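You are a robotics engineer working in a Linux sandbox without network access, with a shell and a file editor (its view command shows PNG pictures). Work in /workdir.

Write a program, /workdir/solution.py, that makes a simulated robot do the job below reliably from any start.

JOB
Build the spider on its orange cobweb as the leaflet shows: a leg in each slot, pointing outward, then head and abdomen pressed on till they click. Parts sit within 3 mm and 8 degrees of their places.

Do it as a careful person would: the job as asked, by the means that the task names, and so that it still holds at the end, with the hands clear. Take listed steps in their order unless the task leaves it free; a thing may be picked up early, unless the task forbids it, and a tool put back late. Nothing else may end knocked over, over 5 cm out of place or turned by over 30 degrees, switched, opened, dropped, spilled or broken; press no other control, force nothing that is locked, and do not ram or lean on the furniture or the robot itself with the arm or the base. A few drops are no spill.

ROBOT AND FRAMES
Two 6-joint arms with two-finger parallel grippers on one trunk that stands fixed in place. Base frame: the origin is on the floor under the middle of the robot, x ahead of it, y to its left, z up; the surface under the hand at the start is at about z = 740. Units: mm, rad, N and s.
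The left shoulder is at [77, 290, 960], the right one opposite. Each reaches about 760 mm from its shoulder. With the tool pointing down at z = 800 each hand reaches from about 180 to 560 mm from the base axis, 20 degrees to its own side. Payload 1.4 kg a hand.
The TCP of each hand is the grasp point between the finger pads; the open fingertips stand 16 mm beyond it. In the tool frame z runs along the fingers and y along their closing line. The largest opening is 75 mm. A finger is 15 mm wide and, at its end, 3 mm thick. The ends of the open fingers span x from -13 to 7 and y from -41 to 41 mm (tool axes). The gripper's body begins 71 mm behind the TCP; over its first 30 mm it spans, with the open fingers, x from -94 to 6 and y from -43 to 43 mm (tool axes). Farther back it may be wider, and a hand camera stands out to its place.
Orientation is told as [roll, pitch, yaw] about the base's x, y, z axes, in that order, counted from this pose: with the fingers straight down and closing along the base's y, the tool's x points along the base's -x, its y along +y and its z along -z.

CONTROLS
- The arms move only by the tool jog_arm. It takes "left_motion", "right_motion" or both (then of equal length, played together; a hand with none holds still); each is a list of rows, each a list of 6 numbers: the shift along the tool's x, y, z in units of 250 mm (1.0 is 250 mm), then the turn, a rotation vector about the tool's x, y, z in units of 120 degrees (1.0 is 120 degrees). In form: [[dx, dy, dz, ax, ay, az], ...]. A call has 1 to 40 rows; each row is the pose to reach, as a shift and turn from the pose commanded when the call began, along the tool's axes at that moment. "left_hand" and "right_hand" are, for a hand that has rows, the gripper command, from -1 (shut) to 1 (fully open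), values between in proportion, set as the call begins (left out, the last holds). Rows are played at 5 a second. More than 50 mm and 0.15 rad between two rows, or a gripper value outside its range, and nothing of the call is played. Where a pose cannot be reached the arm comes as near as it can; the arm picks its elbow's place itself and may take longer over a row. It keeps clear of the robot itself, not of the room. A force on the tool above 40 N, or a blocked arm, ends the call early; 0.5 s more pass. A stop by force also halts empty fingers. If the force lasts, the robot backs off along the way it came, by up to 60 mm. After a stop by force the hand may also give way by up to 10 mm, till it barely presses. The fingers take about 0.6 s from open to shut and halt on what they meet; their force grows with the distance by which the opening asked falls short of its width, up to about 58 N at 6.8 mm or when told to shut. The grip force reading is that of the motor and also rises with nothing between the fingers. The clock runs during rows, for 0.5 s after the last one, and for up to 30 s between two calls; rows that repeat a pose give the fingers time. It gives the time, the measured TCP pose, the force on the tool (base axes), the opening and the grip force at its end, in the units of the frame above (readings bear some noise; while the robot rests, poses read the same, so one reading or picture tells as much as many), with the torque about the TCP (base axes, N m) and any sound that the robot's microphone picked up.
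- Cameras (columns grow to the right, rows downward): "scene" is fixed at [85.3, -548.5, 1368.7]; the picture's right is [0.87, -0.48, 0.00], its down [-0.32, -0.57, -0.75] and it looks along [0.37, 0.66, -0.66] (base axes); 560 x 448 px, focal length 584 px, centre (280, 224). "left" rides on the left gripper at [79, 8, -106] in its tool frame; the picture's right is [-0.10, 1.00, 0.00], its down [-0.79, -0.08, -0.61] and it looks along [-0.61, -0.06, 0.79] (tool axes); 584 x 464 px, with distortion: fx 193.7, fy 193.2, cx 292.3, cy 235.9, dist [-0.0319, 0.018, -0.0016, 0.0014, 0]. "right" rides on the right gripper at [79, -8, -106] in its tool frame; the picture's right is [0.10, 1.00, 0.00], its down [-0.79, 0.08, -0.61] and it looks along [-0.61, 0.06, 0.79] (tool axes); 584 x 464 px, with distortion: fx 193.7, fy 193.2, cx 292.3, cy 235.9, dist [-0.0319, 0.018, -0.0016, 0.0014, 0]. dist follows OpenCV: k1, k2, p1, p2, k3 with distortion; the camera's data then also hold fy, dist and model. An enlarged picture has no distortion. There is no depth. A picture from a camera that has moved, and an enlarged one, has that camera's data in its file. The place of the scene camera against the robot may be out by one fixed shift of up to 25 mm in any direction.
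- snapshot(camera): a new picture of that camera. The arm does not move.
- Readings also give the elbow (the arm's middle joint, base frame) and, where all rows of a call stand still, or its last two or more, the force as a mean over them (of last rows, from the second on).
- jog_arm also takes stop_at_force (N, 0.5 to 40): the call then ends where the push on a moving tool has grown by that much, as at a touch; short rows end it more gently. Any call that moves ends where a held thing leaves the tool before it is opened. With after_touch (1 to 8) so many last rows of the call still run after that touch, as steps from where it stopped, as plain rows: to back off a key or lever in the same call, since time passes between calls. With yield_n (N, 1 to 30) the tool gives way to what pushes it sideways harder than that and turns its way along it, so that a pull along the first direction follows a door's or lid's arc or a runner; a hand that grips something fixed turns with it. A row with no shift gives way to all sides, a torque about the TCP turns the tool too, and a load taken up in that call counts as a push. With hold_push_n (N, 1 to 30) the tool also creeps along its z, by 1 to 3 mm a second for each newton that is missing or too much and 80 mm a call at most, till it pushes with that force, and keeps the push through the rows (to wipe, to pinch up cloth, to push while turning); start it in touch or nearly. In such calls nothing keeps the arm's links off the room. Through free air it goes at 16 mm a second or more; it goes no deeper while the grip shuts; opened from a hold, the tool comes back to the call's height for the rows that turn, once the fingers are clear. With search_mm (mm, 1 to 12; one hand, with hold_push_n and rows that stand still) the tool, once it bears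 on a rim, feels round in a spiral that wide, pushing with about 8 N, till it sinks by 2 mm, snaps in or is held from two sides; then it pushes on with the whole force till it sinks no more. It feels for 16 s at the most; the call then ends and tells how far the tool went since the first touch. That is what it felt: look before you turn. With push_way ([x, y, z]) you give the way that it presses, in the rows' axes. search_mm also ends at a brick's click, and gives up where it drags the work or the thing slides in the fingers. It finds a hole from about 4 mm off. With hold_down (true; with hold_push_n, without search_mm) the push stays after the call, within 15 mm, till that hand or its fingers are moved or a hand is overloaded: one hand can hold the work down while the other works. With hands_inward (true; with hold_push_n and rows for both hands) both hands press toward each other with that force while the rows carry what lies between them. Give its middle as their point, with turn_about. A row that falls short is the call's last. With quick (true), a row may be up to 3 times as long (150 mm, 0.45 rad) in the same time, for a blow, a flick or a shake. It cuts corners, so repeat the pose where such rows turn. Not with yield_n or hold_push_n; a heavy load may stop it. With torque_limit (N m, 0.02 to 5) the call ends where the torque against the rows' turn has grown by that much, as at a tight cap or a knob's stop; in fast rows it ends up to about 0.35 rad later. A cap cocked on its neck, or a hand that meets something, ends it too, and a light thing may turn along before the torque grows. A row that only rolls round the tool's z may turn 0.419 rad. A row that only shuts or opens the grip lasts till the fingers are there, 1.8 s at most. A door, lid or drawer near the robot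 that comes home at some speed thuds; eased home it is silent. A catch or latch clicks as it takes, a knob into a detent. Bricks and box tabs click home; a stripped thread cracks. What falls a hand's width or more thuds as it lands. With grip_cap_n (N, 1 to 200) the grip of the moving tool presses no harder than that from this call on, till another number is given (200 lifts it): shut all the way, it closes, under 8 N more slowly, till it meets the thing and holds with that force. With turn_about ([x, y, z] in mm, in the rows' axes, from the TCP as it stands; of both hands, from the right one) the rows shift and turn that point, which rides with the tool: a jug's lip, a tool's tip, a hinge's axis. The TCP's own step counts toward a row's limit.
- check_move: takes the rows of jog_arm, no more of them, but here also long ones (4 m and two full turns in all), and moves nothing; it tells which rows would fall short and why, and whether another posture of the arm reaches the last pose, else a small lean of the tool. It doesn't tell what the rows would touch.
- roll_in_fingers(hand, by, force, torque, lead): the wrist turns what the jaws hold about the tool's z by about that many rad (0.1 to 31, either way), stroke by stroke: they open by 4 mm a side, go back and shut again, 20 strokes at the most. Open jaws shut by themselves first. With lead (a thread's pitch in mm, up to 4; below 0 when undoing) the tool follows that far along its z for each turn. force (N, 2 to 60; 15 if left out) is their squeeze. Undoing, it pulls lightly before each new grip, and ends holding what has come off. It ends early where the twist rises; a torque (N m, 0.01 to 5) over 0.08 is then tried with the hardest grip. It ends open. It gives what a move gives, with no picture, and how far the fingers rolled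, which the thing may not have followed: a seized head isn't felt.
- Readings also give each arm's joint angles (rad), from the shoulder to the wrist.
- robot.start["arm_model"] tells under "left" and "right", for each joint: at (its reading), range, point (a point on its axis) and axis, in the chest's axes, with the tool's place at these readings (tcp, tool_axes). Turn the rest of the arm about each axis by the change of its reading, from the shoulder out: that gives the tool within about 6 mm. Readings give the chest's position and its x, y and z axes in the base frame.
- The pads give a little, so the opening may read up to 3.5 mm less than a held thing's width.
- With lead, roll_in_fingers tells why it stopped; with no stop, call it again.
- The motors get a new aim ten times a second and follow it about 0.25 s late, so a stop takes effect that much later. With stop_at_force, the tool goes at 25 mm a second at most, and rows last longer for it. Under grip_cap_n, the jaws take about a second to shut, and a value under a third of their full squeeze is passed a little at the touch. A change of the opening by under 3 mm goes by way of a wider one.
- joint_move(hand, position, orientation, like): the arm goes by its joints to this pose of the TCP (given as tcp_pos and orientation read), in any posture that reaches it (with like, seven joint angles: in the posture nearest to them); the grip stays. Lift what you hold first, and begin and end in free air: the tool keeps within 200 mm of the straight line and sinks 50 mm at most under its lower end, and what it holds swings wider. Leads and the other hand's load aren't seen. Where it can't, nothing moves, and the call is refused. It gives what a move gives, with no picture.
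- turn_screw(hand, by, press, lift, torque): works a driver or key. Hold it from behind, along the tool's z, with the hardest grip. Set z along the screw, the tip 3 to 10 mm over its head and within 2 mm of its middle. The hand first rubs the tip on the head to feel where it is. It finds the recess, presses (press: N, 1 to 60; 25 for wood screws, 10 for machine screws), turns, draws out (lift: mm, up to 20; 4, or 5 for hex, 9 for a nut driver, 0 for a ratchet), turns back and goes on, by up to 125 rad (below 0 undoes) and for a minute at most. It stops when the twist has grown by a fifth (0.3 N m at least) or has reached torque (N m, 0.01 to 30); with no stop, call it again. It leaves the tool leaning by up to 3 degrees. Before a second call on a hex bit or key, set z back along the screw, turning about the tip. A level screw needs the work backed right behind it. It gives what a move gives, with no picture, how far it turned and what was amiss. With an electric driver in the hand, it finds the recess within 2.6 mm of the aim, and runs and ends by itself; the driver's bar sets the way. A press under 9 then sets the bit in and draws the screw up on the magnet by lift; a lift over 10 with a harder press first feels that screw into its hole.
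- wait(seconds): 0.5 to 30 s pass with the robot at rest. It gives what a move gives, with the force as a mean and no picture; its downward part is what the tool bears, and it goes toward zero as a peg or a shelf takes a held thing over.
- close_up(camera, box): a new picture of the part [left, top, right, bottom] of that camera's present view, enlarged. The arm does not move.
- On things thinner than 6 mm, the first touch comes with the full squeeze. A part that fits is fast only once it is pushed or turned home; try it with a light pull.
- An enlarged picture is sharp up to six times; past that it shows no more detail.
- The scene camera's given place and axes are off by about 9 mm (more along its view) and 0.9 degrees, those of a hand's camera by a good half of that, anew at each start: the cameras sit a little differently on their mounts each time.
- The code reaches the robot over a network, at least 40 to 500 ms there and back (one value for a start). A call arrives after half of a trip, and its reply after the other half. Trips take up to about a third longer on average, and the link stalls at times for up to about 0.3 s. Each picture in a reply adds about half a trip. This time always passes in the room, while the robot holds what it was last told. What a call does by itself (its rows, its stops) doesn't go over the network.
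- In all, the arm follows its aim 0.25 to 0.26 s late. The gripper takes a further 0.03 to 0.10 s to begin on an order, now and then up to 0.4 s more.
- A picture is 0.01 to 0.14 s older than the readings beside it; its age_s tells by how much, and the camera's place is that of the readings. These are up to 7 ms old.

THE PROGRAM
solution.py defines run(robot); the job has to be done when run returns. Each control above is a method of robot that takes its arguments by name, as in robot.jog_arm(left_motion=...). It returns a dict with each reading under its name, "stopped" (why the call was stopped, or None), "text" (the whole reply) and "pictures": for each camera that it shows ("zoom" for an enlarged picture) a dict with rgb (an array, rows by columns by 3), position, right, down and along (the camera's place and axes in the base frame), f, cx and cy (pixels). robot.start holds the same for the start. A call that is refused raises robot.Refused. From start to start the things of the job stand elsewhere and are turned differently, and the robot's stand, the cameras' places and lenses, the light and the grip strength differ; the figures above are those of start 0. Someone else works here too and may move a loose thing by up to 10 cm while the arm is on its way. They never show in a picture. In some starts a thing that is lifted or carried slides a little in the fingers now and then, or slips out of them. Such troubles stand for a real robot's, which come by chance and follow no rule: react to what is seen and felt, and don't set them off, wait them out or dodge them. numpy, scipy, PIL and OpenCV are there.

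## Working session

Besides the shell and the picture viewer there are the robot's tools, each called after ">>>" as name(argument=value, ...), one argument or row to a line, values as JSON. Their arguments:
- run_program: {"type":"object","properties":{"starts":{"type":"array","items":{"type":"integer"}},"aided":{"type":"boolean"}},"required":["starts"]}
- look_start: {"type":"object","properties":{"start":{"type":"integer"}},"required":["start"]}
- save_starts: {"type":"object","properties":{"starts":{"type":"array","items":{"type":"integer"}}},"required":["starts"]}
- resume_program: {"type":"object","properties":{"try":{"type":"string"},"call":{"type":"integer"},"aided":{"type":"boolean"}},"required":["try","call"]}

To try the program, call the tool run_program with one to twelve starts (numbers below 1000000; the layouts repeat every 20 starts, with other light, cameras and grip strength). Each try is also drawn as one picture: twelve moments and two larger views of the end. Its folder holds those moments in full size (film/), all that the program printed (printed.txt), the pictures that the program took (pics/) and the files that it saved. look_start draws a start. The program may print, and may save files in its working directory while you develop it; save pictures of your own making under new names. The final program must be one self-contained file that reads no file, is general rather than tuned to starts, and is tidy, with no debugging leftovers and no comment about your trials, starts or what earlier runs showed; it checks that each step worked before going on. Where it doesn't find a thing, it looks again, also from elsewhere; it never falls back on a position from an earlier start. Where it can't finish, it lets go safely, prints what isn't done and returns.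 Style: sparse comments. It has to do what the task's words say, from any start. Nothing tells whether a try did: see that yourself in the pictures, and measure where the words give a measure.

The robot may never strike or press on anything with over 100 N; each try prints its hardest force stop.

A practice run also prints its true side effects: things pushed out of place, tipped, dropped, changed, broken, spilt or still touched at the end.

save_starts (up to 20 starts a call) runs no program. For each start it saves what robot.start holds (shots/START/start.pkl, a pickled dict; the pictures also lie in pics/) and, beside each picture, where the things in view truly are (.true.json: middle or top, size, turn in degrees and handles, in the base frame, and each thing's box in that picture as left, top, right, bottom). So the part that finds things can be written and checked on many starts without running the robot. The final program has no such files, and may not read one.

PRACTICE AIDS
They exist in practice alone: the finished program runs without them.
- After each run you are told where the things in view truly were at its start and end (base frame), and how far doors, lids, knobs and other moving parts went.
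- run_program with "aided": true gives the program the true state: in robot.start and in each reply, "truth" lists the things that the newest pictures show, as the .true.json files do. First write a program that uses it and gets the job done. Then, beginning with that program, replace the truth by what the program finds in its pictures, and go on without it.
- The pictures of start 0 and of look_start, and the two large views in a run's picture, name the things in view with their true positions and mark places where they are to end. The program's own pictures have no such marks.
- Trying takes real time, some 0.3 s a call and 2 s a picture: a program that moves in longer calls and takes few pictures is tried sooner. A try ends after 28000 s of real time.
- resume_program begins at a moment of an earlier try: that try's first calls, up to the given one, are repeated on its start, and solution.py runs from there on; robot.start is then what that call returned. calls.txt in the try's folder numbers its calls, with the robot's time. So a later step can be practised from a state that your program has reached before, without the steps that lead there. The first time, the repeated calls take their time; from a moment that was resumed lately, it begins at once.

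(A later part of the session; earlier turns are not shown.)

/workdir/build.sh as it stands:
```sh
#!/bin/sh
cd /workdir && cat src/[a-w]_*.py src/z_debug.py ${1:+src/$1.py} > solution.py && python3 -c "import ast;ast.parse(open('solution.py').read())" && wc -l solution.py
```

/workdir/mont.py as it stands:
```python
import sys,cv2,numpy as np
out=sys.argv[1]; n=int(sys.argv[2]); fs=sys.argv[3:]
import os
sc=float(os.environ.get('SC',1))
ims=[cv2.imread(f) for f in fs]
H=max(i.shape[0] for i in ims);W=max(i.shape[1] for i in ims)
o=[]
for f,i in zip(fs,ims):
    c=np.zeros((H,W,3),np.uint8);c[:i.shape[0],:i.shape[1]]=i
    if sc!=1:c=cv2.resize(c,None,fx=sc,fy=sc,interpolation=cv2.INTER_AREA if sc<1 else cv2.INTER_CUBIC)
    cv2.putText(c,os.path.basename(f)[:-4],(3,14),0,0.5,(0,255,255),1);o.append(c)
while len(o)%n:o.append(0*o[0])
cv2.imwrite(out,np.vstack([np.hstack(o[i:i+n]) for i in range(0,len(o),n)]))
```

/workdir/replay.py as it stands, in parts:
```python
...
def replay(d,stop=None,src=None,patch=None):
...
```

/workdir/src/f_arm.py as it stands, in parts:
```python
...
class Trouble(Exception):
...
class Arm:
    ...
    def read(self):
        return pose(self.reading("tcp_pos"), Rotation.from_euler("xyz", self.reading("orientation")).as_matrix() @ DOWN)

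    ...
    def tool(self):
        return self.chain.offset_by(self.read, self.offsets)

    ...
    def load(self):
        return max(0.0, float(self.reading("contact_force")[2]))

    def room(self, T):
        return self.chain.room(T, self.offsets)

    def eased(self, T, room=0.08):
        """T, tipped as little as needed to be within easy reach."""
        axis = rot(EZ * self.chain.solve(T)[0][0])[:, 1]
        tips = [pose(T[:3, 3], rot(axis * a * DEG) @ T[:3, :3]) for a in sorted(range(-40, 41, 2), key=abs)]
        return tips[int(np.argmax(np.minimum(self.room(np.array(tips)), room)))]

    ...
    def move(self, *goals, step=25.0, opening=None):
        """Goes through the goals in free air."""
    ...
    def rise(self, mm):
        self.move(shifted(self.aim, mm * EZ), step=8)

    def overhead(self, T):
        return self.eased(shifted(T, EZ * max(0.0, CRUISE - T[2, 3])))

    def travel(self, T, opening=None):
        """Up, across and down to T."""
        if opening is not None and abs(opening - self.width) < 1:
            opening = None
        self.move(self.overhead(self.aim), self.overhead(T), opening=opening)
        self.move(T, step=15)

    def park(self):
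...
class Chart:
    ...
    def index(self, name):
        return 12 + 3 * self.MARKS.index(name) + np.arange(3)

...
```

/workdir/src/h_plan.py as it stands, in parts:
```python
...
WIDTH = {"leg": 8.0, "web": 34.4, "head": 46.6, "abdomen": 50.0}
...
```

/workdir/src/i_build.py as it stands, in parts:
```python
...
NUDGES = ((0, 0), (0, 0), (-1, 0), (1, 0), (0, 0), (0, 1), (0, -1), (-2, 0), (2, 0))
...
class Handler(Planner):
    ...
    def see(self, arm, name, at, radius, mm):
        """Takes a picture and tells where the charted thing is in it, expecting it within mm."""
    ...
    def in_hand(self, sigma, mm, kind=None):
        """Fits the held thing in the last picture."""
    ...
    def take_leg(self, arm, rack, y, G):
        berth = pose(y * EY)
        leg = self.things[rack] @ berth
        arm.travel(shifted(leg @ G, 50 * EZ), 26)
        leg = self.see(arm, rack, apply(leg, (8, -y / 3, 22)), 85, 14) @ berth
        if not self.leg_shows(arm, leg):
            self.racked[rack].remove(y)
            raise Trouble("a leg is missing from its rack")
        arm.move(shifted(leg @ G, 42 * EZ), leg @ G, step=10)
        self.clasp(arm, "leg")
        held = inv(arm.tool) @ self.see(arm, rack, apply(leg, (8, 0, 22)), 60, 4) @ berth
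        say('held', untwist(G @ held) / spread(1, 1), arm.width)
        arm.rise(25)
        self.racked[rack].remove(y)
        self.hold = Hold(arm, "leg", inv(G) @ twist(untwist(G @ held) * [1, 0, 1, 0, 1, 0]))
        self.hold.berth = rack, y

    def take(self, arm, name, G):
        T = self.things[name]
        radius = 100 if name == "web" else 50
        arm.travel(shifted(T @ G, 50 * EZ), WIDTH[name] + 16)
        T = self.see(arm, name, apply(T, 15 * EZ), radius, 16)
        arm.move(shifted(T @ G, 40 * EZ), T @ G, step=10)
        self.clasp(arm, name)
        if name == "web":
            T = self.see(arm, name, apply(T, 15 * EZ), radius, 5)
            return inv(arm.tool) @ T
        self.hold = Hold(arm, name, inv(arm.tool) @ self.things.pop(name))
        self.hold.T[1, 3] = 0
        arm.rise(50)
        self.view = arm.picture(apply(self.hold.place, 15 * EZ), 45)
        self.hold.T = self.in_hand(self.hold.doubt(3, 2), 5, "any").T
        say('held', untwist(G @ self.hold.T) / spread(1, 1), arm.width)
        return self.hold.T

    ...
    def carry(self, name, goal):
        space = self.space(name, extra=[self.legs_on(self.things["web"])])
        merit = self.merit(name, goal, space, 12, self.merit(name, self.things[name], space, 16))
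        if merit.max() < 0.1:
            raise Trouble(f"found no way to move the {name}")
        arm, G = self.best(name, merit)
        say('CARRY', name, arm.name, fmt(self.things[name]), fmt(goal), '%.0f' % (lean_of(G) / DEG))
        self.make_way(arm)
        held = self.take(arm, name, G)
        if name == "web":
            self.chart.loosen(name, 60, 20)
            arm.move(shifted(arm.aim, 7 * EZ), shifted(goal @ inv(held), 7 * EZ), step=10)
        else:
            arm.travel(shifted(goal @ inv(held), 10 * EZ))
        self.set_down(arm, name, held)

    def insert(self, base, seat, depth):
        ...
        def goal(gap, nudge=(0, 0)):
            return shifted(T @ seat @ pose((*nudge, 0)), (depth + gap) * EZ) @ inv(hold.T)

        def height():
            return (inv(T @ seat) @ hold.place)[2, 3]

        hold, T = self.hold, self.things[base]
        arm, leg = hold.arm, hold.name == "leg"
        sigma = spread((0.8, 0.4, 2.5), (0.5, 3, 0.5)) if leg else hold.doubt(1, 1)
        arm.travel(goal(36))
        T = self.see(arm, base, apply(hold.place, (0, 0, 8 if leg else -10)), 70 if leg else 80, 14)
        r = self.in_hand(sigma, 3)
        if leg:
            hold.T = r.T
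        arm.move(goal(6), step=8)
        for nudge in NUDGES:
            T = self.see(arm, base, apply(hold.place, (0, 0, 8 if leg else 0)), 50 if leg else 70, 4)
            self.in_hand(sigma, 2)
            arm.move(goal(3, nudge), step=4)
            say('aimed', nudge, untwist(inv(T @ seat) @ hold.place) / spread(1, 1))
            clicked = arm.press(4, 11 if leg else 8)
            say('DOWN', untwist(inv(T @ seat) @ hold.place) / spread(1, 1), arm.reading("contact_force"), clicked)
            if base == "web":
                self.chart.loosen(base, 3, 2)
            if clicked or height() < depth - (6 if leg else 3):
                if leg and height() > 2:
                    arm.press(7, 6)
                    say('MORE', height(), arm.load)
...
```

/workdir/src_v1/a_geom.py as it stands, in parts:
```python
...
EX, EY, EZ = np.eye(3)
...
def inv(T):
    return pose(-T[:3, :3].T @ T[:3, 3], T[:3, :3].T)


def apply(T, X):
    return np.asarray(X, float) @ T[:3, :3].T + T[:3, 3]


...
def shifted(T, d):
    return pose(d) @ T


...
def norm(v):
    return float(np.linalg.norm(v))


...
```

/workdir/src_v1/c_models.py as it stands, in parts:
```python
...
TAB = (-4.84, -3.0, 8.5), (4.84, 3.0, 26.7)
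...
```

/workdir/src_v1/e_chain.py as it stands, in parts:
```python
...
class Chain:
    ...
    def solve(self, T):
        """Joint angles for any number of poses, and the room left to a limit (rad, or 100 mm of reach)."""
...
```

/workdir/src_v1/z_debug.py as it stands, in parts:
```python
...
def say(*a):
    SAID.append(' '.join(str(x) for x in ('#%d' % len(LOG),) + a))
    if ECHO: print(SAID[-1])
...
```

View /workdir/runs/015_start0/film.png

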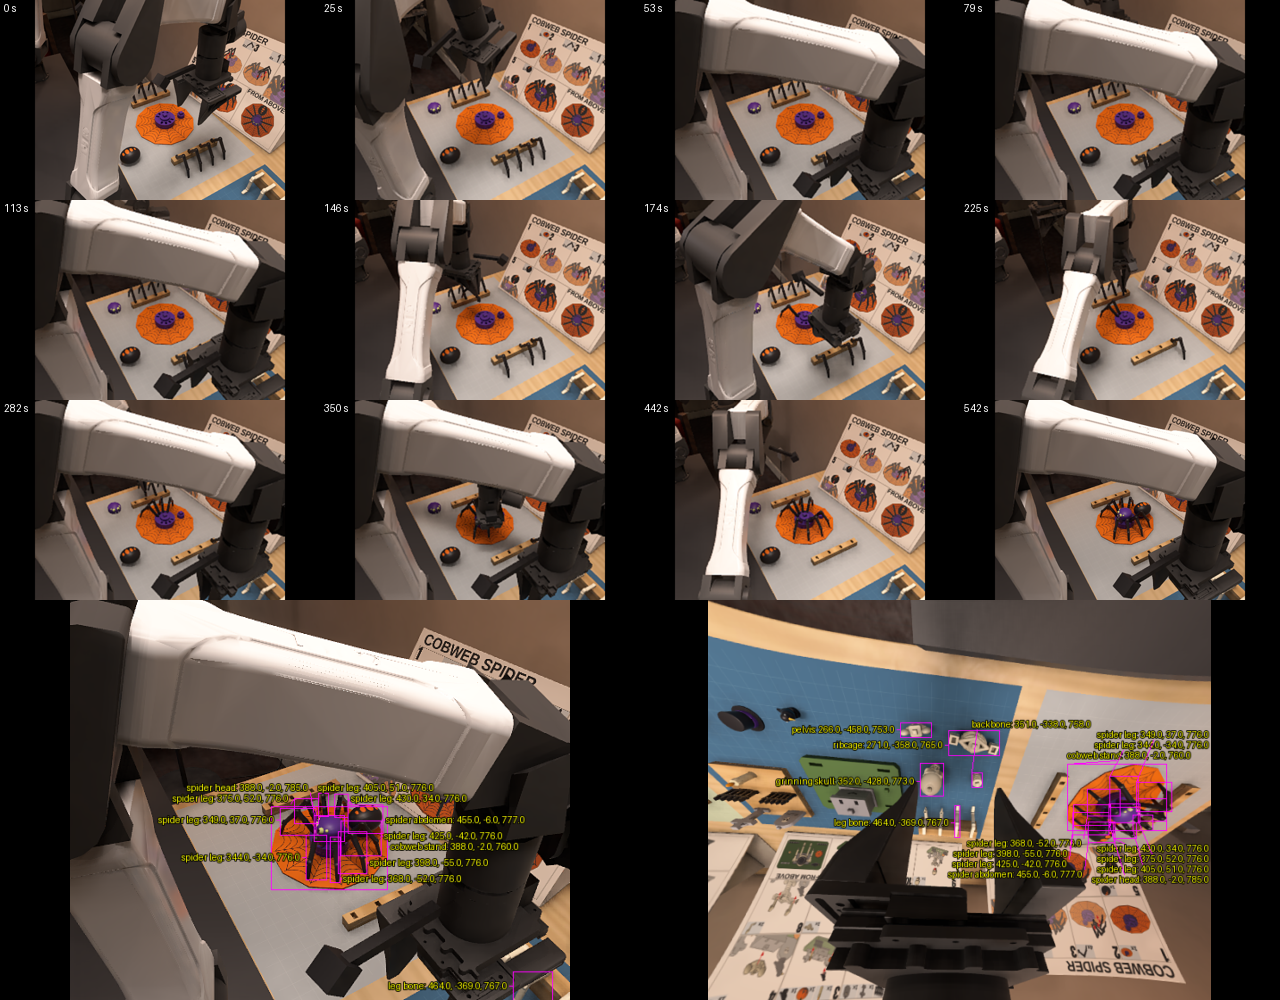

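```bash
cd /workdir; ls runs/015_start0 runs/015_start0/film; grep -v "^#[0-9]* \(rack\|leg shows\)" runs/015_start6/said.txt | cut -c1-150
```

```text
runs/015_start0:
calls.txt
film
film.png
log.pkl
pics
printed.txt
said.txt
solution.py

runs/015_start0/film:
00_0s.png
01_25s.png
02_53s.png
03_79s.png
04_113s.png
05_146s.png
06_174s.png
07_225s.png
08_282s.png
09_350s.png
10_442s.png
11_542s.png
#18 web 0.98 535 [-3.23 -4.89  0.27  0.13  0.03  0.13]
#23 web 0.98 519 [ 1.7   0.16  1.88  0.09 -0.41 -0.03]
#23 web(511.4 -29.7 0.0 y-87.9 t0.0) rack0(514.2 112.7 0.0 y88.5 t0.0) rack1(508.3 -169.7 0.0 y-91.4 t0.0) head(353.9 -16.5 0.0 y-60.3 t0.0) abdomen(3
#23 CARRY head right (353.9 -16.5 0.0 y-60.3 t0.0) (355.8 -167.3 0.0 y-60.3 t0.0) 0
#27 head 0.79 134 [  4.09 -11.78  -0.34   0.36   0.11  -2.4 ]
#31 in hand 0.78 104 [ 1.22  0.06 -0.7   0.6  -0.37 -0.25] 45.4
#31 held [ 1.88  0.05 -0.43  0.27 -0.49 -0.45] 45.4
#35 set down (356.7 -167.3 -1.8 y-60.7 t0.1) 6.4 45.4
#39 head 0.77 130 [-0.11 -0.11 -0.79  0.15 -0.01  0.05]
#39 CARRY web right (511.4 -29.7 0.0 y-87.9 t0.0) (451.4 -9.7 0.0 y-87.9 t0.0) 0
#42 web 0.73 384 [-0.5  -0.97  0.42  0.22  0.02  0.13]
#45 web 0.88 391 [ 0.65  0.85  0.38  0.2  -0.08 -0.15]
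#47 set down (451.5 -9.3 -0.2 y-87.9 t0.1) 5.3 32.6
#51 web 0.90 472 [ 0.77 -0.36  0.68  0.05 -0.02 -0.01]
#51 LEG right -63.0 0 1.00 0
#57 held [ 0.65 -0.35 -0.62 -0.36 -0.14 -0.04] 7.1
#62 web 0.67 292 [-1.08  0.05  1.12  0.06  0.09  0.09]
#62 in hand 1.00 43 [ 0.35  0.08 -1.05  0.1   1.31  0.2 ] 7.1
#64 web 0.88 264 [ 0.74  0.83  0.5  -0.12  0.15 -0.19]
#64 in hand 0.67 26 [ 0.4   0.08 -0.61 -0.04  0.37  0.37] 7.1
#65 aimed (0, 0) [-1.6   0.26 14.57 -0.07  0.42 -0.07]
#66 DOWN [-1.17  0.35 10.47 -0.08  0.42 -0.07] [1.3 0.8 6.1] False
#68 web 0.88 265 [-0.39  0.2   0.99 -0.02  0.06  0.09]
#68 in hand 0.66 26 [ 0.01 -0.04  1.5  -0.06 -0.48 -0.2 ] 7.1
#69 aimed (0, 0) [-0.53  0.06 13.98 -0.06  0.04  0.07]
#70 DOWN [ 0.37  0.22 -2.09  0.2  -0.22  0.02] [-2.9 -2.6  4.6] False
#74 web 0.83 307 [ 0.24 -0.44  0.5   0.04 -0.03 -0.08]
#74 CHECK 0.44 [ 0.07 -0.45 -0.33  0.08  0.14  0.57]
#74 LEG right -21.0 1 1.00 0
#81 held [ 0.3   0.08  0.34  0.09 -0.34 -0.03] 6.9
#85 web 0.80 336 [-0.09 -0.83  1.23 -0.17  0.05  0.08]
#85 in hand 0.98 41 [-0.36  0.26 -1.51  0.22  1.15  0.6 ] 6.9
#87 web 0.77 222 [ 0.94  0.75  0.99  0.04  0.19 -0.22]
#87 in hand 0.50 20 [-0.7   0.   -2.43  0.22 -0.32 -0.08] 6.9
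#88 aimed (0, 0) [-0.9  -0.64 13.36  0.19  0.32  0.  ]
#89 DOWN [-1.82 -0.33 10.19  0.02  0.34  0.06] [6.3 5.8 6.2] False
#91 web 0.75 219 [ 0.14 -0.42  0.   -0.16  0.15 -0.13]
#91 in hand 0.41 15 [ 0.19  0.12 -0.88  0.09  0.93  0.29] 6.9
#92 aimed (0, 0) [-1.42  1.18 12.47  0.16  0.28  0.17]
#93 DOWN [-1.24 -0.07 10.25 -0.35  0.33  0.16] [4.1 4.8 5.8] False
#95 web 0.74 214 [ 0.07 -0.12 -0.25 -0.16  0.16  0.06]
#95 in hand 0.38 14 [ 0.07  0.08 -0.62  0.13  0.69  0.16] 6.9
#96 aimed (-1, 0) [-1.08  2.08 12.91  0.38 -0.08 -0.05]
#97 DOWN [-1.23  2.66 10.42  0.39 -0.03 -0.06] [2.7 4.7 5.8] False
#99 web 0.74 211 [-0.09 -0.14 -0.13 -0.09  0.02  0.07]
#99 in hand 0.56 21 [-0.31  0.21  0.09  0.53  0.75 -0.25] 6.9
#100 aimed (1, 0) [ 0.8  -0.25 14.8   0.08 -0.14  0.04]
#101 DOWN [ 0.44  0.8  -1.56 -0.    0.15  0.15] [4.8 5.  6.3] False
#105 web 0.76 272 [ 0.85 -1.79  1.07 -0.05 -0.09  0.58]
#105 CHECK 0.51 [-0.11 -0.11  0.02 -0.81  0.2  -2.35]
#105 LEG left -63.0 2 0.66 20
#112 held [ 0.81 -0.56 -3.35 -0.23  0.04  0.29] 6.9
#116 web 0.13 56 [  2.53 -24.54  -0.73  -1.86  -0.17   2.31]
#116 TROUBLE lost sight of the web
#124 web 0.74 343 [-0.15 -0.89 -0.6  -0.29  0.05  0.31]
#124 in hand 0.23 8 [ 0.73 -0.03 -0.8  -0.16  2.25  0.1 ] 6.9
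#126 web 0.75 223 [ 1.44 -2.72 -0.35 -0.39 -0.1  -0.21]
#126 in hand 0.47 14 [ 1.27 -0.42  4.08 -0.18  4.53 -0.02] 6.8
#127 aimed (0, 0) [-1.7  -0.73 16.6  -0.12  0.37  0.16]
#128 DOWN [-2.32 -0.12  5.2  -0.19  0.61  0.34] [-0.4  0.9  6.4] False
#129 MORE 2.2303060921065025 8.1
#133 web 0.66 227 [ 2.75 -2.23  0.99  0.03 -0.08 -0.08]
#133 CHECK 0.54 [-0.18 -0.26  1.2  -0.22  0.12  0.54]
#133 LEG right 21.0 2 1.00 0
#140 held [ 0.67  0.42  1.22  0.17 -0.11 -0.06] 7.1
#144 web 0.67 271 [ 2.24 -0.22  0.87 -0.1   0.06 -0.  ]
#144 in hand 0.98 41 [ 0.08  0.24 -1.03  0.41  1.39  0.13] 7.1
#146 web 0.64 184 [-0.29  0.53  0.44  0.02  0.42 -0.03]
#146 in hand 0.52 20 [ 0.44  0.08 -0.72 -0.03  0.88  0.37] 7.1
#147 aimed (0, 0) [-0.98  0.18 13.2   0.03  0.13 -0.18]
#148 DOWN [ 0.06 -0.01 -1.5  -0.18 -0.26 -0.24] [1.9 1.6 5.5] False
#152 web 0.61 215 [ 0.31 -0.41  0.9  -0.12 -0.01 -0.05]
#152 CHECK 0.43 [ 0.25 -0.4  -0.65  0.02  0.2   0.43]
#152 LEG left 63.0 4 1.00 0
#159 held [ 0.01 -1.25 -0.82  0.16 -0.14 -0.06] 7.0
#163 web 0.76 333 [ 0.83  1.37  0.89 -0.09 -0.69 -0.  ]
#163 in hand 0.63 27 [ 0.25 -0.1  -1.55 -0.31  0.8  -0.07] 7.0
#165 web 0.76 228 [ 0.22  1.4   0.26 -0.19 -0.52  0.22]
#165 in hand 0.27 10 [-1.33 -1.08 -2.05  0.33 -3.53 -0.18] 7.0
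#166 aimed (0, 0) [-0.72 -0.4  13.7  -0.28  0.29  0.15]
#167 DOWN [-0.58 -0.88 -1.63 -0.17  0.18  0.2 ] [ 2.  -3.2  6.3] False
#171 web 0.77 281 [-0.41  0.52  0.63 -0.07 -0.28  0.01]
#171 CHECK 0.40 [ 0.23 -1.48 -0.4  -1.48  0.14 -0.32]
#171 LEG left -21.0 5 0.88 10
#177 held [ 1.11  0.05 -1.68 -1.17 -0.37 -0.39] 7.1
#181 web 0.73 286 [ 1.61 -2.19 -0.27 -0.53 -0.59 -0.01]
#181 in hand 0.72 31 [ 0.22 -0.12 -1.05 -0.23  0.13 -0.26] 7.1
#183 web 0.72 201 [ 0.28 -0.88 -0.69 -0.31 -0.46  0.03]
#183 in hand 0.23 9 [-0.46 -0.09 -1.77  0.13  1.57 -0.02] 7.1
#184 aimed (0, 0) [-0.22  1.17 15.75  0.18  0.39 -0.07]
#185 DOWN [-0.01  0.22 -0.75  0.14 -0.01 -0.1 ] [-3.6  4.3  5.6] False
#189 web 0.72 244 [ 0.    0.86  0.76 -0.25 -0.37  0.09]
#189 CHECK 0.35 [-0.    0.4   0.25 -0.05 -0.03  0.21]
#189 LEG left 21.0 6 0.65 10
#195 held [ 0.15 -0.62 -1.12 -0.81 -0.23 -0.66] 7.2
#199 web 0.74 253 [-4.85 -4.82 -3.66 -1.06  0.67 -0.01]
#199 in hand 0.71 32 [ 0.42 -0.07  0.1  -0.29  3.18 -0.61] 7.2
#201 web 0.64 193 [17.33 11.97 12.84  1.78 -3.38  0.07]
#201 in hand 0.31 13 [-0.58 -0.84 -1.84  0.18 -1.18 -0.16] 7.2
#202 aimed (0, 0) [-26.44  -9.49   9.76  -1.9    5.61   0.24]
#203 DOWN [-18.87  -6.67  11.41  -1.44   4.13   0.28] [-0.8  0.3  6.4] False
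#205 web 0.76 135 [-10.65  -7.84  -4.14  -0.49   0.4    0.18]
#205 in hand 0.80 33 [ 0.45 -0.44 -1.51 -0.37  2.65 -0.71] 7.2
#206 aimed (0, 0) [ 3.73  0.79 17.01  0.05 -0.59 -0.21]
#207 DOWN [ 1.8  -0.32 10.63 -0.02 -0.31 -0.28] [-6.9  5.4  5.7] False
#209 web 0.60 154 [-0.84 -1.6  -1.21 -0.1   0.14 -0.2 ]
#209 in hand 0.40 16 [ 0.29 -0.1  -0.25 -0.01  0.17 -0.3 ] 7.2
#210 aimed (-1, 0) [-0.21  0.25 13.36 -0.06 -0.25 -0.1 ]
#211 DOWN [-0.19 -0.24 -0.8   0.06 -0.53 -0.02] [ 6.3 -5.4  7. ] False
#215 web 0.66 207 [-0.15 -0.78 -0.24 -0.19 -0.02 -0.02]
#215 CHECK 0.47 [ 0.05 -0.42  0.09 -0.43  0.01  0.33]
#215 LEG right 63.0 7 0.97 5
#222 held [ 0.37 -0.19  2.16 -0.11 -0.71 -0.11] 6.8
#226 web 0.56 249 [-0.12  1.23  0.54 -0.02  0.36  0.01]
#226 in hand 1.00 41 [ 0.71  0.37 -1.31  0.41  2.83  0.27] 6.8
#228 web 0.59 174 [-2.3  -0.04  0.73 -0.1   0.25  0.31]
#228 in hand 0.33 15 [-1.41  1.29 -0.85 -0.1  -3.03 -0.43] 6.8
#229 aimed (0, 0) [-0.6  -0.2  15.02  0.28  0.22  0.11]
#230 DOWN [-0.15  0.29 -2.3   0.32 -0.02  0.11] [ 2.2 -1.2  5.7] False
#234 web 0.57 205 [ 0.25 -1.87  0.54 -0.08  0.06 -0.33]
#234 CHECK 0.42 [ 0.18 -0.96 -0.45 -1.04  0.17  0.22]
#234 PART head right 0.95 10
#237 head 0.73 123 [ 2.16  0.61 -0.42  0.6  -0.17  0.17]
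#241 in hand 0.86 87 [-1.49  0.02 -1.09  0.58  0.05 -0.09] 45.6
#241 held [-1.15  0.02 -1.48  0.04  0.44 -0.25] 45.6
#244 web 0.55 251 [ 1.32  0.94 -0.32  0.06  0.16  0.07]
#244 in hand 0.83 83 [ 0.87  0.04  0.62 -0.26 -0.42  0.04] 45.6
#246 web 0.50 206 [ 2.13  1.23 -0.4   0.02 -0.01 -0.24]
#246 in hand 0.69 69 [-0.64  0.09 -0.56  0.37  0.12 -0.5 ] 45.6
#247 aimed (0, 0) [-0.5   0.18 13.21  0.12  0.21  0.03]
#248 DOWN [-0.53  0.09  5.89  0.12  0.21  0.03] [-3.8 -1.4  6.1] False
#249 PRESS 12 [ 0.66  0.44  2.56  0.13  0.23 -0.06] [-0.3  0.5 13. ] False
#250 PRESS 18 [ 0.45 -0.02 -2.11  0.35  0.1  -0.22] [ 0.7  1.6 18.6] True
#250 PRESS 24 [ 0.45 -0.02 -2.11  0.35  0.1  -0.22] [ 0.7  1.6 18.6] True
#250 PRESS 30 [ 0.45 -0.02 -2.11  0.35  0.1  -0.22] [ 0.7  1.6 18.6] True
#254 web 0.61 295 [ 1.12  1.2   0.82  0.06  0.1  -0.12]
#254 CHECK 0.66 [-0.5   0.43  0.62  1.41 -0.24 -0.03]
#254 PART abdomen left 0.90 20
#258 abdomen 0.86 137 [ 9.39  6.9  -3.1  -0.07  0.02 -1.88]
#262 in hand 0.76 104 [-0.17 -0.78 -2.62 -0.47  0.42 -0.08] 48.5
#262 held [-0.16 -1.29 -0.16 -0.43  0.13 -0.21] 48.5
#265 web 0.61 130 [-0.55 -2.12 -1.34 -0.1   0.38 -0.08]
#265 in hand 0.80 109 [-0.03  0.45 -0.22  0.04  0.18 -0.3 ] 48.5
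#267 web 0.46 92 [-0.27 -0.43 -0.79  0.17  0.25  0.1 ]
#267 in hand 0.84 115 [ 0.24  1.69 -0.68  0.43  0.05 -0.09] 48.5
#268 aimed (0, 0) [ 0.52 -0.24 12.54 -0.26 -0.12 -0.22]
#269 DOWN [ 0.06 -0.86 -0.51 -0.26 -0.12 -0.22] [ 2.8 -2.3  6.6] True
#269 PRESS 12 [-0.01 -1.02 -0.68 -0.1   0.04 -0.15] [ 2.8 -2.3  6.6] True
#269 PRESS 18 [-0.01 -1.02 -0.68 -0.1   0.04 -0.15] [ 2.8 -2.3  6.6] True
#269 PRESS 24 [-0.01 -1.02 -0.68 -0.1   0.04 -0.15] [ 2.8 -2.3  6.6] True
#269 PRESS 30 [-0.01 -1.02 -0.68 -0.1   0.04 -0.15] [ 2.8 -2.3  6.6] True
#273 web 0.43 114 [-0.03  1.84  0.97  0.13  0.01  0.02]
#273 CHECK 0.87 [ 0.35  1.52 -2.12  0.67 -0.19 -0.33]
```

```bash
cd /workdir; cat > q2.py <<'E'
import pickle,sys,numpy as np
np.set_printoptions(precision=2,suppress=True,linewidth=200)
st,log=pickle.load(open(sys.argv[1]+'/log.pkl','rb'))
for k in range(int(sys.argv[2]),int(sys.argv[3])+1):
    c,a,o=log[k-1]
    if isinstance(o,str): print(k,c,o);continue
    if c!='jog_arm': print(k,c,a.get('camera'));continue
    h='left' if 'left_motion' in a else 'right'
    ex=[l[:110] for l in o['text'].split('\n') if l.strip() and not l.startswith(('left_','right_','chest','time_s','left joints','right joints'))]
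    print(k,h[0],len(a[h+'_motion']),'t%.0f'%o['time_s'],(np.array(a[h+'_motion'][-1])*[250,250,250,120,120,120]).round(0),'p',np.array(o[h+'_tcp_pos']),'f',np.array(o[h+'_contact_force']),'w',o[h+'_width'],*(['q',np.array(o[h+'_joint angles'])] if len(sys.argv)>4 else []),*ex)
E
python3 q2.py runs/015_start6 195 208 q; python3 q2.py runs/015_start6 101 116; SC=0.6 python3 mont.py pics/a.png 3 $(python3 replay.py pic runs/015_start6 105 116 124 199 201 205)
```

```text
195 close_up left
196 l 5 t454 [ -5.   1. -24.  -0.   0.  -0.] p [481.4 132.5 807.2] f [ 0.6  0.6 -2. ] w 7.2 q [0.35 0.91 0.   1.19 1.18 1.73 1.94]
197 l 30 t461 [144.  53. -94.  31.  -5. 147.] p [436.2 -26.6 875.3] f [ 5.1 -4.7  0.3] w 7.2 q [ 0.72  1.    0.    0.73  1.22  1.52 -0.3 ]
198 l 4 t463 [ 6. -0. 38.  2.  6. -0.] p [438.  -28.5 838.9] f [ 6.2 -5.7 -1.6] w 7.2 q [ 0.72  1.24  0.    0.43  1.38  1.51 -0.31]
199 close_up left
200 l 6 t465 [14. -3. 34.  1. -2. -1.] p [433.8 -24.2 819.3] f [-3.1  0.9 21.9] w 7.2 q [ 0.72  1.04  0.    0.88  1.06  1.5  -0.31]
201 close_up left
202 l 5 t468 [-12.   4.   8.  -0.  -3.  -0.] p [426.  -18.3 809.2] f [-4.2  3.1 17.8] w 7.2 q [ 0.71  1.08  0.    0.85  1.11  1.49 -0.3 ]
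203 l 11 t471 [-0.  0.  0.  0. -0. -0.] p [431.2 -22.6 810.9] f [-0.8  0.3  6.4] w 7.2 q [ 0.71  1.08  0.    0.85  1.09  1.49 -0.3 ]
204 l 8 t473 [-23.   7.  -8.  -2.  -6.   1.] p [454.8 -45.2 816.7] f [ 6.1 -4.7 -0.9] w 7.2 q [ 0.71  1.07  0.    0.85  0.96  1.48 -0.3 ]
205 close_up left
206 l 9 t477 [30. -8.  3.  1.  6. -0.] p [436.1 -27.8 808.2] f [ 2.7 -2.1  0.9] w 7.2 q [ 0.72  1.06  0.    0.9   1.02  1.49 -0.3 ]
207 l 11 t480 [-0.  0.  0. -0. -0.  0.] p [434.3 -26.8 801.9] f [-6.9  5.4  5.7] w 7.2 q [ 0.72  1.06  0.    0.92  1.    1.49 -0.3 ]
208 l 4 t482 [ -1.  -0. -11.  -0.   0.  -0.] p [434.2 -25.9 805.5] f [ 4.4 -4.  -1.8] w 7.2 q [ 0.71  1.05  0.    0.92  1.    1.49 -0.3 ]
101 r 11 t242 [0. 0. 0. 0. 0. 0.] p [426.7  21.1 790.8] f [4.8 5.  6.3] w 6.9
102 r 2 t243 [ 0.  1. -6.  0.  0. -0.] p [426.8  20.5 792. ] f [ 1.   1.2 -0.3] w 6.9
103 r 4 t245 [ 0.  0.  0. -0.  0.  0.] p [426.6  20.9 792.1] f [ 4.9  4.9 -1. ] w 14.2
104 r 7 t247 [ -1.   1. -48.  -0.   0.   0.] p [426.4  20.8 838.8] f [-1.2 -0.5 -2.4] w 14.2
105 close_up right
106 r 21 t253 [ 336.  284. -121.    0.   -1.  110.] p [ 246.7 -379.1  963. ] f [-2.1  1.2 -1.5] w 14.2
107 l 29 t260 [-328. -262.   70.   17.   13.  -87.] p [566.7 136.1 882.4] f [ 1.7 -0.6  1.5] w 25.9
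108 l 5 t262 [-15.  -0.  42.  -4.  -1.  -2.] p [569.8 135.4 837.4] f [ 9.6 -1.2 -1.4] w 25.9
109 close_up left
110 l 7 t265 [-15. -10.  45.   0.  -0.   0.] p [575.4 134.  788.5] f [-10.5   1.2   1.7] w 25.9
111 l 4 t267 [-0.  0.  0.  0.  0.  0.] p [572.9 133.6 790.1] f [-1.   0.8  1.2] w 6.9
112 close_up left
113 l 5 t270 [  9.   1. -23.   0.  -0.  -0.] p [576.2 132.5 814.3] f [ 8.5 -0.4 -2.7] w 6.9
114 l 11 t273 [108. 131. -22.  -3.  -1.   9.] p [449.7  39.4 878.3] f [-5.5  2.1 -0.4] w 6.9
115 l 4 t274 [-13.  -2.  38.  -0.   0.  -0.] p [447.7  40.1 838.1] f [-5.1  2.4  1.7] w 6.9
116 close_up left
```

View /workdir/pics/a.png

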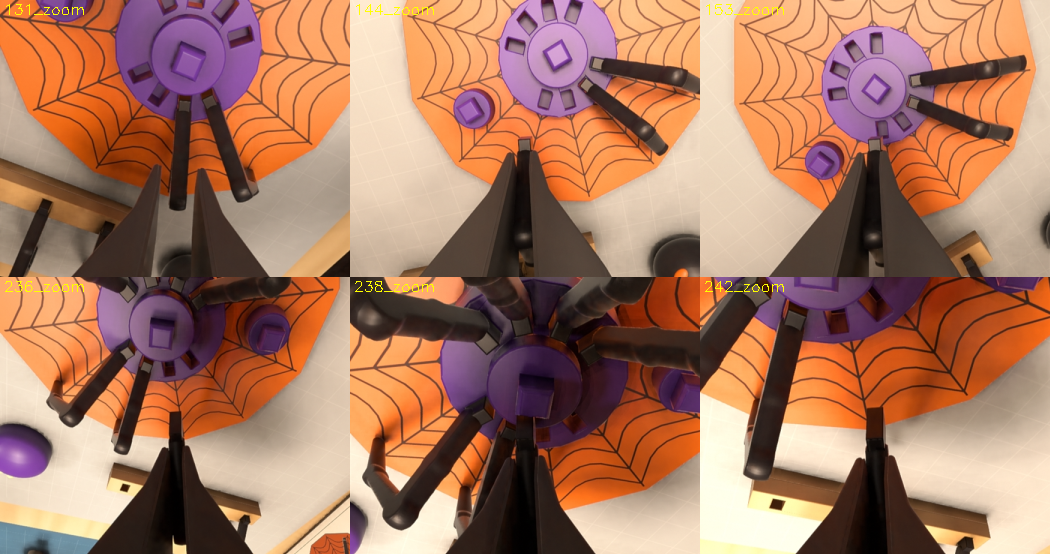

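```bash
cd /workdir; cat > q3.py <<'E'
import sys,numpy as np
from replay import replay
d,a,b=sys.argv[1],int(sys.argv[2]),int(sys.argv[3])
def patch(G):
    play=G['Arm'].play
    def p(self,poses,*x,**k):
        r=play(self,poses,*x,**k)
        n=len(G['LOG'])
        if a<=n<=b:
            f=lambda T:np.r_[T[:3,3]]
            print(n,'goal',f(poses[-1]),'tool',f(self.tool),'err',G['untwist'](G['inv'](poses[-1])@self.tool)/G['spread'](1,1),'room %.2f'%self.room(poses[-1]),'reach',self.chain.solve(poses[-1])[1].round(2),self.chain.solve(self.read)[1].round(2),'q',self.chain.solve(self.read)[0],'off',self.offsets/G['DEG'])
        return r
    G['Arm'].play=p
replay(d,stop=b+1,patch=patch)
E
python3 q3.py runs/015_start6 178 211
```

```text
Trying again: lost sight of the web
178 goal [537.82 115.98 810.88] tool [537.25 115.07 807.97] err [ 1.42  0.52  2.7  -0.12  0.04  0.19] room 0.14 reach 0.14 0.16 q [-0.32  1.14  0.5   1.63 -0.16 -1.91] off [-1.28  0.85 -1.68 -2.91 -0.11  1.15]
179 goal [426.68 -51.05 880.  ] tool [428.25 -49.67 877.31] err [ 2.03  1.32  2.38 -0.14  0.71 -0.45] room 0.16 reach 0.16 0.17 q [-0.76  0.99  0.51  1.53  0.12  0.82] off [-1.28  0.85 -1.68 -2.91 -0.11  1.15]
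180 goal [426.68 -51.05 838.84] tool [427.03 -50.67 839.07] err [ 0.35  0.31 -0.29 -0.38 -0.03 -0.07] room 0.11 reach 0.11 0.14 q [-0.76  1.09  0.47  1.53  0.12  0.83] off [-1.28  0.85 -1.68 -2.91 -0.11  1.15]
182 goal [425.73 -51.26 809.84] tool [426.24 -51.09 810.13] err [ 0.16  0.5  -0.32 -0.16  0.41  0.21] room 0.20 reach 0.2 0.21 q [-0.76  1.1   0.58  1.42  0.13  0.83] off [-1.28  0.86 -1.66 -2.88 -0.35  1.18]
184 goal [425.69 -50.47 806.61] tool [426.72 -50.55 808.08] err [-0.27  1.04 -1.45 -0.17  0.39  0.1 ] room 0.21 reach 0.21 0.22 q [-0.76  1.1   0.58  1.41  0.13  0.83] off [-1.3   0.85 -1.66 -2.82 -0.51  1.17]
185 goal [425.94 -50.49 806.98] tool [425.79 -50.47 791.6 ] err [ 2.69 -0.21 15.13 -0.08 -0.11  0.1 ] room 0.21 reach 0.21 0.27 q [-0.76  1.1   0.64  1.34  0.14  0.83] off [-1.3   0.85 -1.66 -2.82 -0.51  1.17]
186 goal [425.79 -50.47 793.  ] tool [426.54 -50.53 794.49] err [-0.27  0.77 -1.45  0.    0.12 -0.01] room 0.24 reach 0.24 0.25 q [-0.76  1.1   0.63  1.36  0.14  0.83] off [-1.3   0.85 -1.66 -2.82 -0.51  1.17]
187 goal [426.16 -50.5  793.74] tool [426.56 -50.73 793.6 ] err [-0.17  0.41  0.18  0.09 -0.18 -0.1 ] room 0.23 reach 0.23 0.25 q [-0.76  1.1   0.63  1.35  0.14  0.83] off [-1.3   0.85 -1.66 -2.82 -0.51  1.17]
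188 goal [426.31 -50.59 841.69] tool [425.96 -50.22 838.79] err [ 0.85 -0.39  2.79  0.07 -0.1   0.05] room 0.13 reach 0.13 0.17 q [-0.76  1.07  0.51  1.5   0.14  0.83] off [-1.3   0.85 -1.66 -2.82 -0.51  1.17]
190 goal [495.91 116.16 880.  ] tool [494.98 115.14 879.23] err [ 1.17  0.9   0.58 -0.16  0.41  0.41] room 0.12 reach 0.35 0.38 q [-0.35  0.84  0.77  1.65 -0.15 -1.93] off [-1.34  0.91 -1.63 -2.81 -0.63  1.17]
191 goal [495.91 116.16 835.93] tool [494.71 113.97 837.11] err [ 1.99  1.13 -1.55 -0.18  0.43  0.3 ] room 0.12 reach 0.48 0.51 q [-0.35  0.87  0.89  1.5  -0.15 -1.93] off [-1.34  0.91 -1.63 -2.81 -0.63  1.17]
193 goal [495.32 116.48 785.65] tool [494.61 116.29 786.87] err [-0.02  0.7  -1.24  0.09  0.23 -0.02] room 0.12 reach 0.57 0.62 q [-0.35  0.93  0.99  1.35 -0.16 -1.94] off [-1.41  0.86 -1.84 -2.91 -0.52  1.25]
194 goal [495.14 116.43 785.95] tool [494.83 116.71 786.57] err [-0.38  0.32 -0.56  0.04  0.23 -0.13] room 0.12 reach 0.58 0.63 q [-0.35  0.93  1.    1.35 -0.16 -1.94] off [-1.41  0.86 -1.84 -2.91 -0.52  1.25]
196 goal [495.41 115.93 811.85] tool [495.92 115.71 808.34] err [ 0.83 -0.54  3.42 -0.06  0.11  0.01] room 0.12 reach 0.53 0.57 q [-0.35  0.91  0.95  1.42 -0.16 -1.94] off [-1.37  0.87 -2.03 -2.79 -0.26  1.28]
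197 goal [442.7  -48.47 880.  ] tool [443.26 -47.08 877.91] err [ 1.5   1.07  1.79 -0.51  0.69 -0.64] room 0.15 reach 0.15 0.16 q [-0.72  1.    0.5   1.45  0.05  0.3 ] off [-1.37  0.87 -2.03 -2.79 -0.26  1.28]
198 goal [442.7  -48.47 838.29] tool [444.15 -48.16 839.49] err [-0.6   1.43 -1.11 -0.19 -0.22 -0.19] room 0.01 reach 0.01 0.02 q [-0.72  1.24  0.18  1.62  0.06  0.31] off [-1.37  0.87 -2.03 -2.79 -0.26  1.28]
200 goal [438.86 -44.13 807.44] tool [443.55 -46.27 824.58] err [ -7.76   3.07 -15.84  -1.    -1.44   0.45] room 0.25 reach 0.25 0.26 q [-0.72  1.04  0.64  1.3   0.07  0.31] off [-1.39  0.45 -1.95 -3.16 -0.43  1.37]
202 goal [447.77 -50.77 809.4 ] tool [430.35 -34.96 803.8 ] err [22.89 -7.79 -0.32  1.74  5.63 -0.62] room 0.23 reach 0.23 0.24 q [-0.71  1.08  0.61  1.35  0.08  0.3 ] off [-1.41  1.24 -1.31 -2.59 -0.57  1.23]
203 goal [430.35 -34.96 803.8 ] tool [435.46 -39.39 805.82] err [-6.59  2.3  -1.03 -0.43 -1.48  0.05] room 0.22 reach 0.22 0.23 q [-0.71  1.08  0.6   1.33  0.08  0.3 ] off [-1.41  1.24 -1.31 -2.59 -0.57  1.23]
204 goal [447.77 -50.77 812.4 ] tool [458.5  -62.56 813.28] err [-15.19   3.8    3.13  -0.71  -3.71  -0.13] room 0.22 reach 0.22 0.24 q [-0.71  1.07  0.62  1.19  0.09  0.3 ] off [-1.41  1.24 -1.31 -2.59 -0.57  1.23]
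206 goal [439.57 -43.47 803.99] tool [441.8  -45.97 806.75] err [-3.8   0.76 -1.97  0.01 -0.59  0.21] room 0.27 reach 0.27 0.28 q [-0.71  1.06  0.66  1.26  0.08  0.3 ] off [-1.41  0.98 -1.49 -2.66 -0.62  1.27]
207 goal [440.68 -44.72 805.37] tool [440.05 -44.97 800.37] err [ 1.22 -0.69  4.84  0.08 -0.01  0.16] room 0.26 reach 0.26 0.29 q [-0.72  1.06  0.68  1.24  0.08  0.3 ] off [-1.41  0.98 -1.49 -2.66 -0.62  1.27]
208 goal [439.57 -43.47 806.99] tool [440.   -44.07 804.01] err [-0.05  0.09  3.07  0.07 -0.37  0.21] room 0.26 reach 0.26 0.3 q [-0.71  1.05  0.68  1.24  0.08  0.3 ] off [-1.41  0.98 -1.49 -2.66 -0.62  1.27]
210 goal [438.87 -43.43 804.88] tool [439.41 -43.82 804.  ] err [-0.39  0.29  1.    0.08 -0.25  0.08] room 0.27 reach 0.27 0.3 q [-0.72  1.05  0.69  1.24  0.08  0.31] off [-1.4   0.91 -1.54 -2.67 -0.62  1.27]
211 goal [439.08 -43.57 804.55] tool [438.79 -43.89 789.84] err [ 3.17 -0.46 14.37 -0.08 -0.44 -0.  ] room 0.27 reach 0.27 0.34 q [-0.72  1.06  0.73  1.19  0.08  0.3 ] off [-1.4   0.91 -1.54 -2.67 -0.62  1.27]
calls 212 pics 63 cpu 48
```

```bash
cd /workdir; python3 - <<'E'
p='src/f_arm.py';s=open(p).read()
s=s.replace('''    def eased(self, T, room=0.08):''','''    def eased(self, T, room=0.1):''')
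s=s.replace('''        """Up, across and down to T."""
        if opening is not None and abs(opening - self.width) < 1:
            opening = None
        self.move(self.overhead(self.aim), self.overhead(T), opening=opening)
        self.move(T, step=15)
''','''        """Up and across to above T."""
        if opening is not None and abs(opening - self.width) < 1:
            opening = None
        self.move(self.overhead(self.aim), self.overhead(T), opening=opening)

    def lower(self, *goals, step=10.0):
        self.move(*goals, step=step)
        if self.load > 12 and self.tool[2, 3] > goals[-1][2, 3] + 4:
            raise Trouble(f"the {self.name} hand met something on its way down")

    def hover(self, T, height):
        self.lower(self.eased(shifted(T, height * EZ)), step=12)
''')
s=s.replace('''        self.move(shifted(self.aim, mm * EZ), step=8)''','''        self.move(shifted(self.aim, min(mm, 25) * EZ), self.eased(shifted(self.aim, mm * EZ), 0.06), step=8)''')
open(p,'w').write(s)
p='src/i_build.py';s=open(p).read()
s=s.replace('''        arm.travel(shifted(leg @ G, 50 * EZ), 26)
''','''        arm.travel(leg @ G, 26)
        arm.hover(leg @ G, 50)
''')
s=s.replace('''        arm.move(shifted(leg @ G, 42 * EZ), leg @ G, step=10)''','''        arm.lower(shifted(leg @ G, 36 * EZ), leg @ G)''')
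s=s.replace('''        arm.travel(shifted(T @ G, 50 * EZ), WIDTH[name] + 16)
''','''        arm.travel(T @ G, WIDTH[name] + 16)
        arm.hover(T @ G, 65 if name == "web" else 50)
''')
s=s.replace('''        arm.move(shifted(T @ G, 40 * EZ), T @ G, step=10)''','''        arm.lower(shifted(T @ G, 36 * EZ), T @ G)''')
s=s.replace('''            arm.travel(shifted(goal @ inv(held), 10 * EZ))
''','''            arm.travel(goal @ inv(held))
            arm.lower(shifted(goal @ inv(held), 36 * EZ), shifted(goal @ inv(held), 9 * EZ))
''')
s=s.replace('''        arm.rise(25)
        self.racked''','''        arm.rise(26)
        self.racked''')
old=s[s.index("        arm.travel(goal(36))"):s.index("            say('aimed'")]
new='''        arm.travel(goal(0))
        T = self.see(arm, base, apply(T @ seat, (0, 0, 20)), 110, 20)
        self.in_hand(sigma, 3)
        arm.lower(arm.eased(goal(50)), arm.eased(goal(28)))
        T = self.see(arm, base, apply(hold.place, (0, 0, 8 if leg else -10)), 65 if leg else 80, 8)
        r = self.in_hand(sigma, 3)
        if leg and r.share > 0.4:
            hold.T = r.T
        arm.lower(goal(6), step=6)
        for nudge in NUDGES:
            T = self.see(arm, base, apply(hold.place, (0, 0, 8 if leg else 0)), 50 if leg else 70, 4)
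            self.in_hand(sigma, 2)
            if miss((0, 0)) > 7:
                raise Trouble(f"the {hold.name} is not over its seat")
            for _ in range(4):
                arm.move(goal(3, nudge), step=4)
                if miss(nudge) < 0.9:
                    break
'''
s=s.replace(old,new)
s=s.replace('''        def height():''','''        def miss(nudge):
            return norm(apply(inv(T @ seat) @ hold.place, TAB[0][2] * EZ * leg)[:2] - nudge)

        def height():''')
open(p,'w').write(s)
E
./build.sh x4
```

```text
1627 solution.py
```

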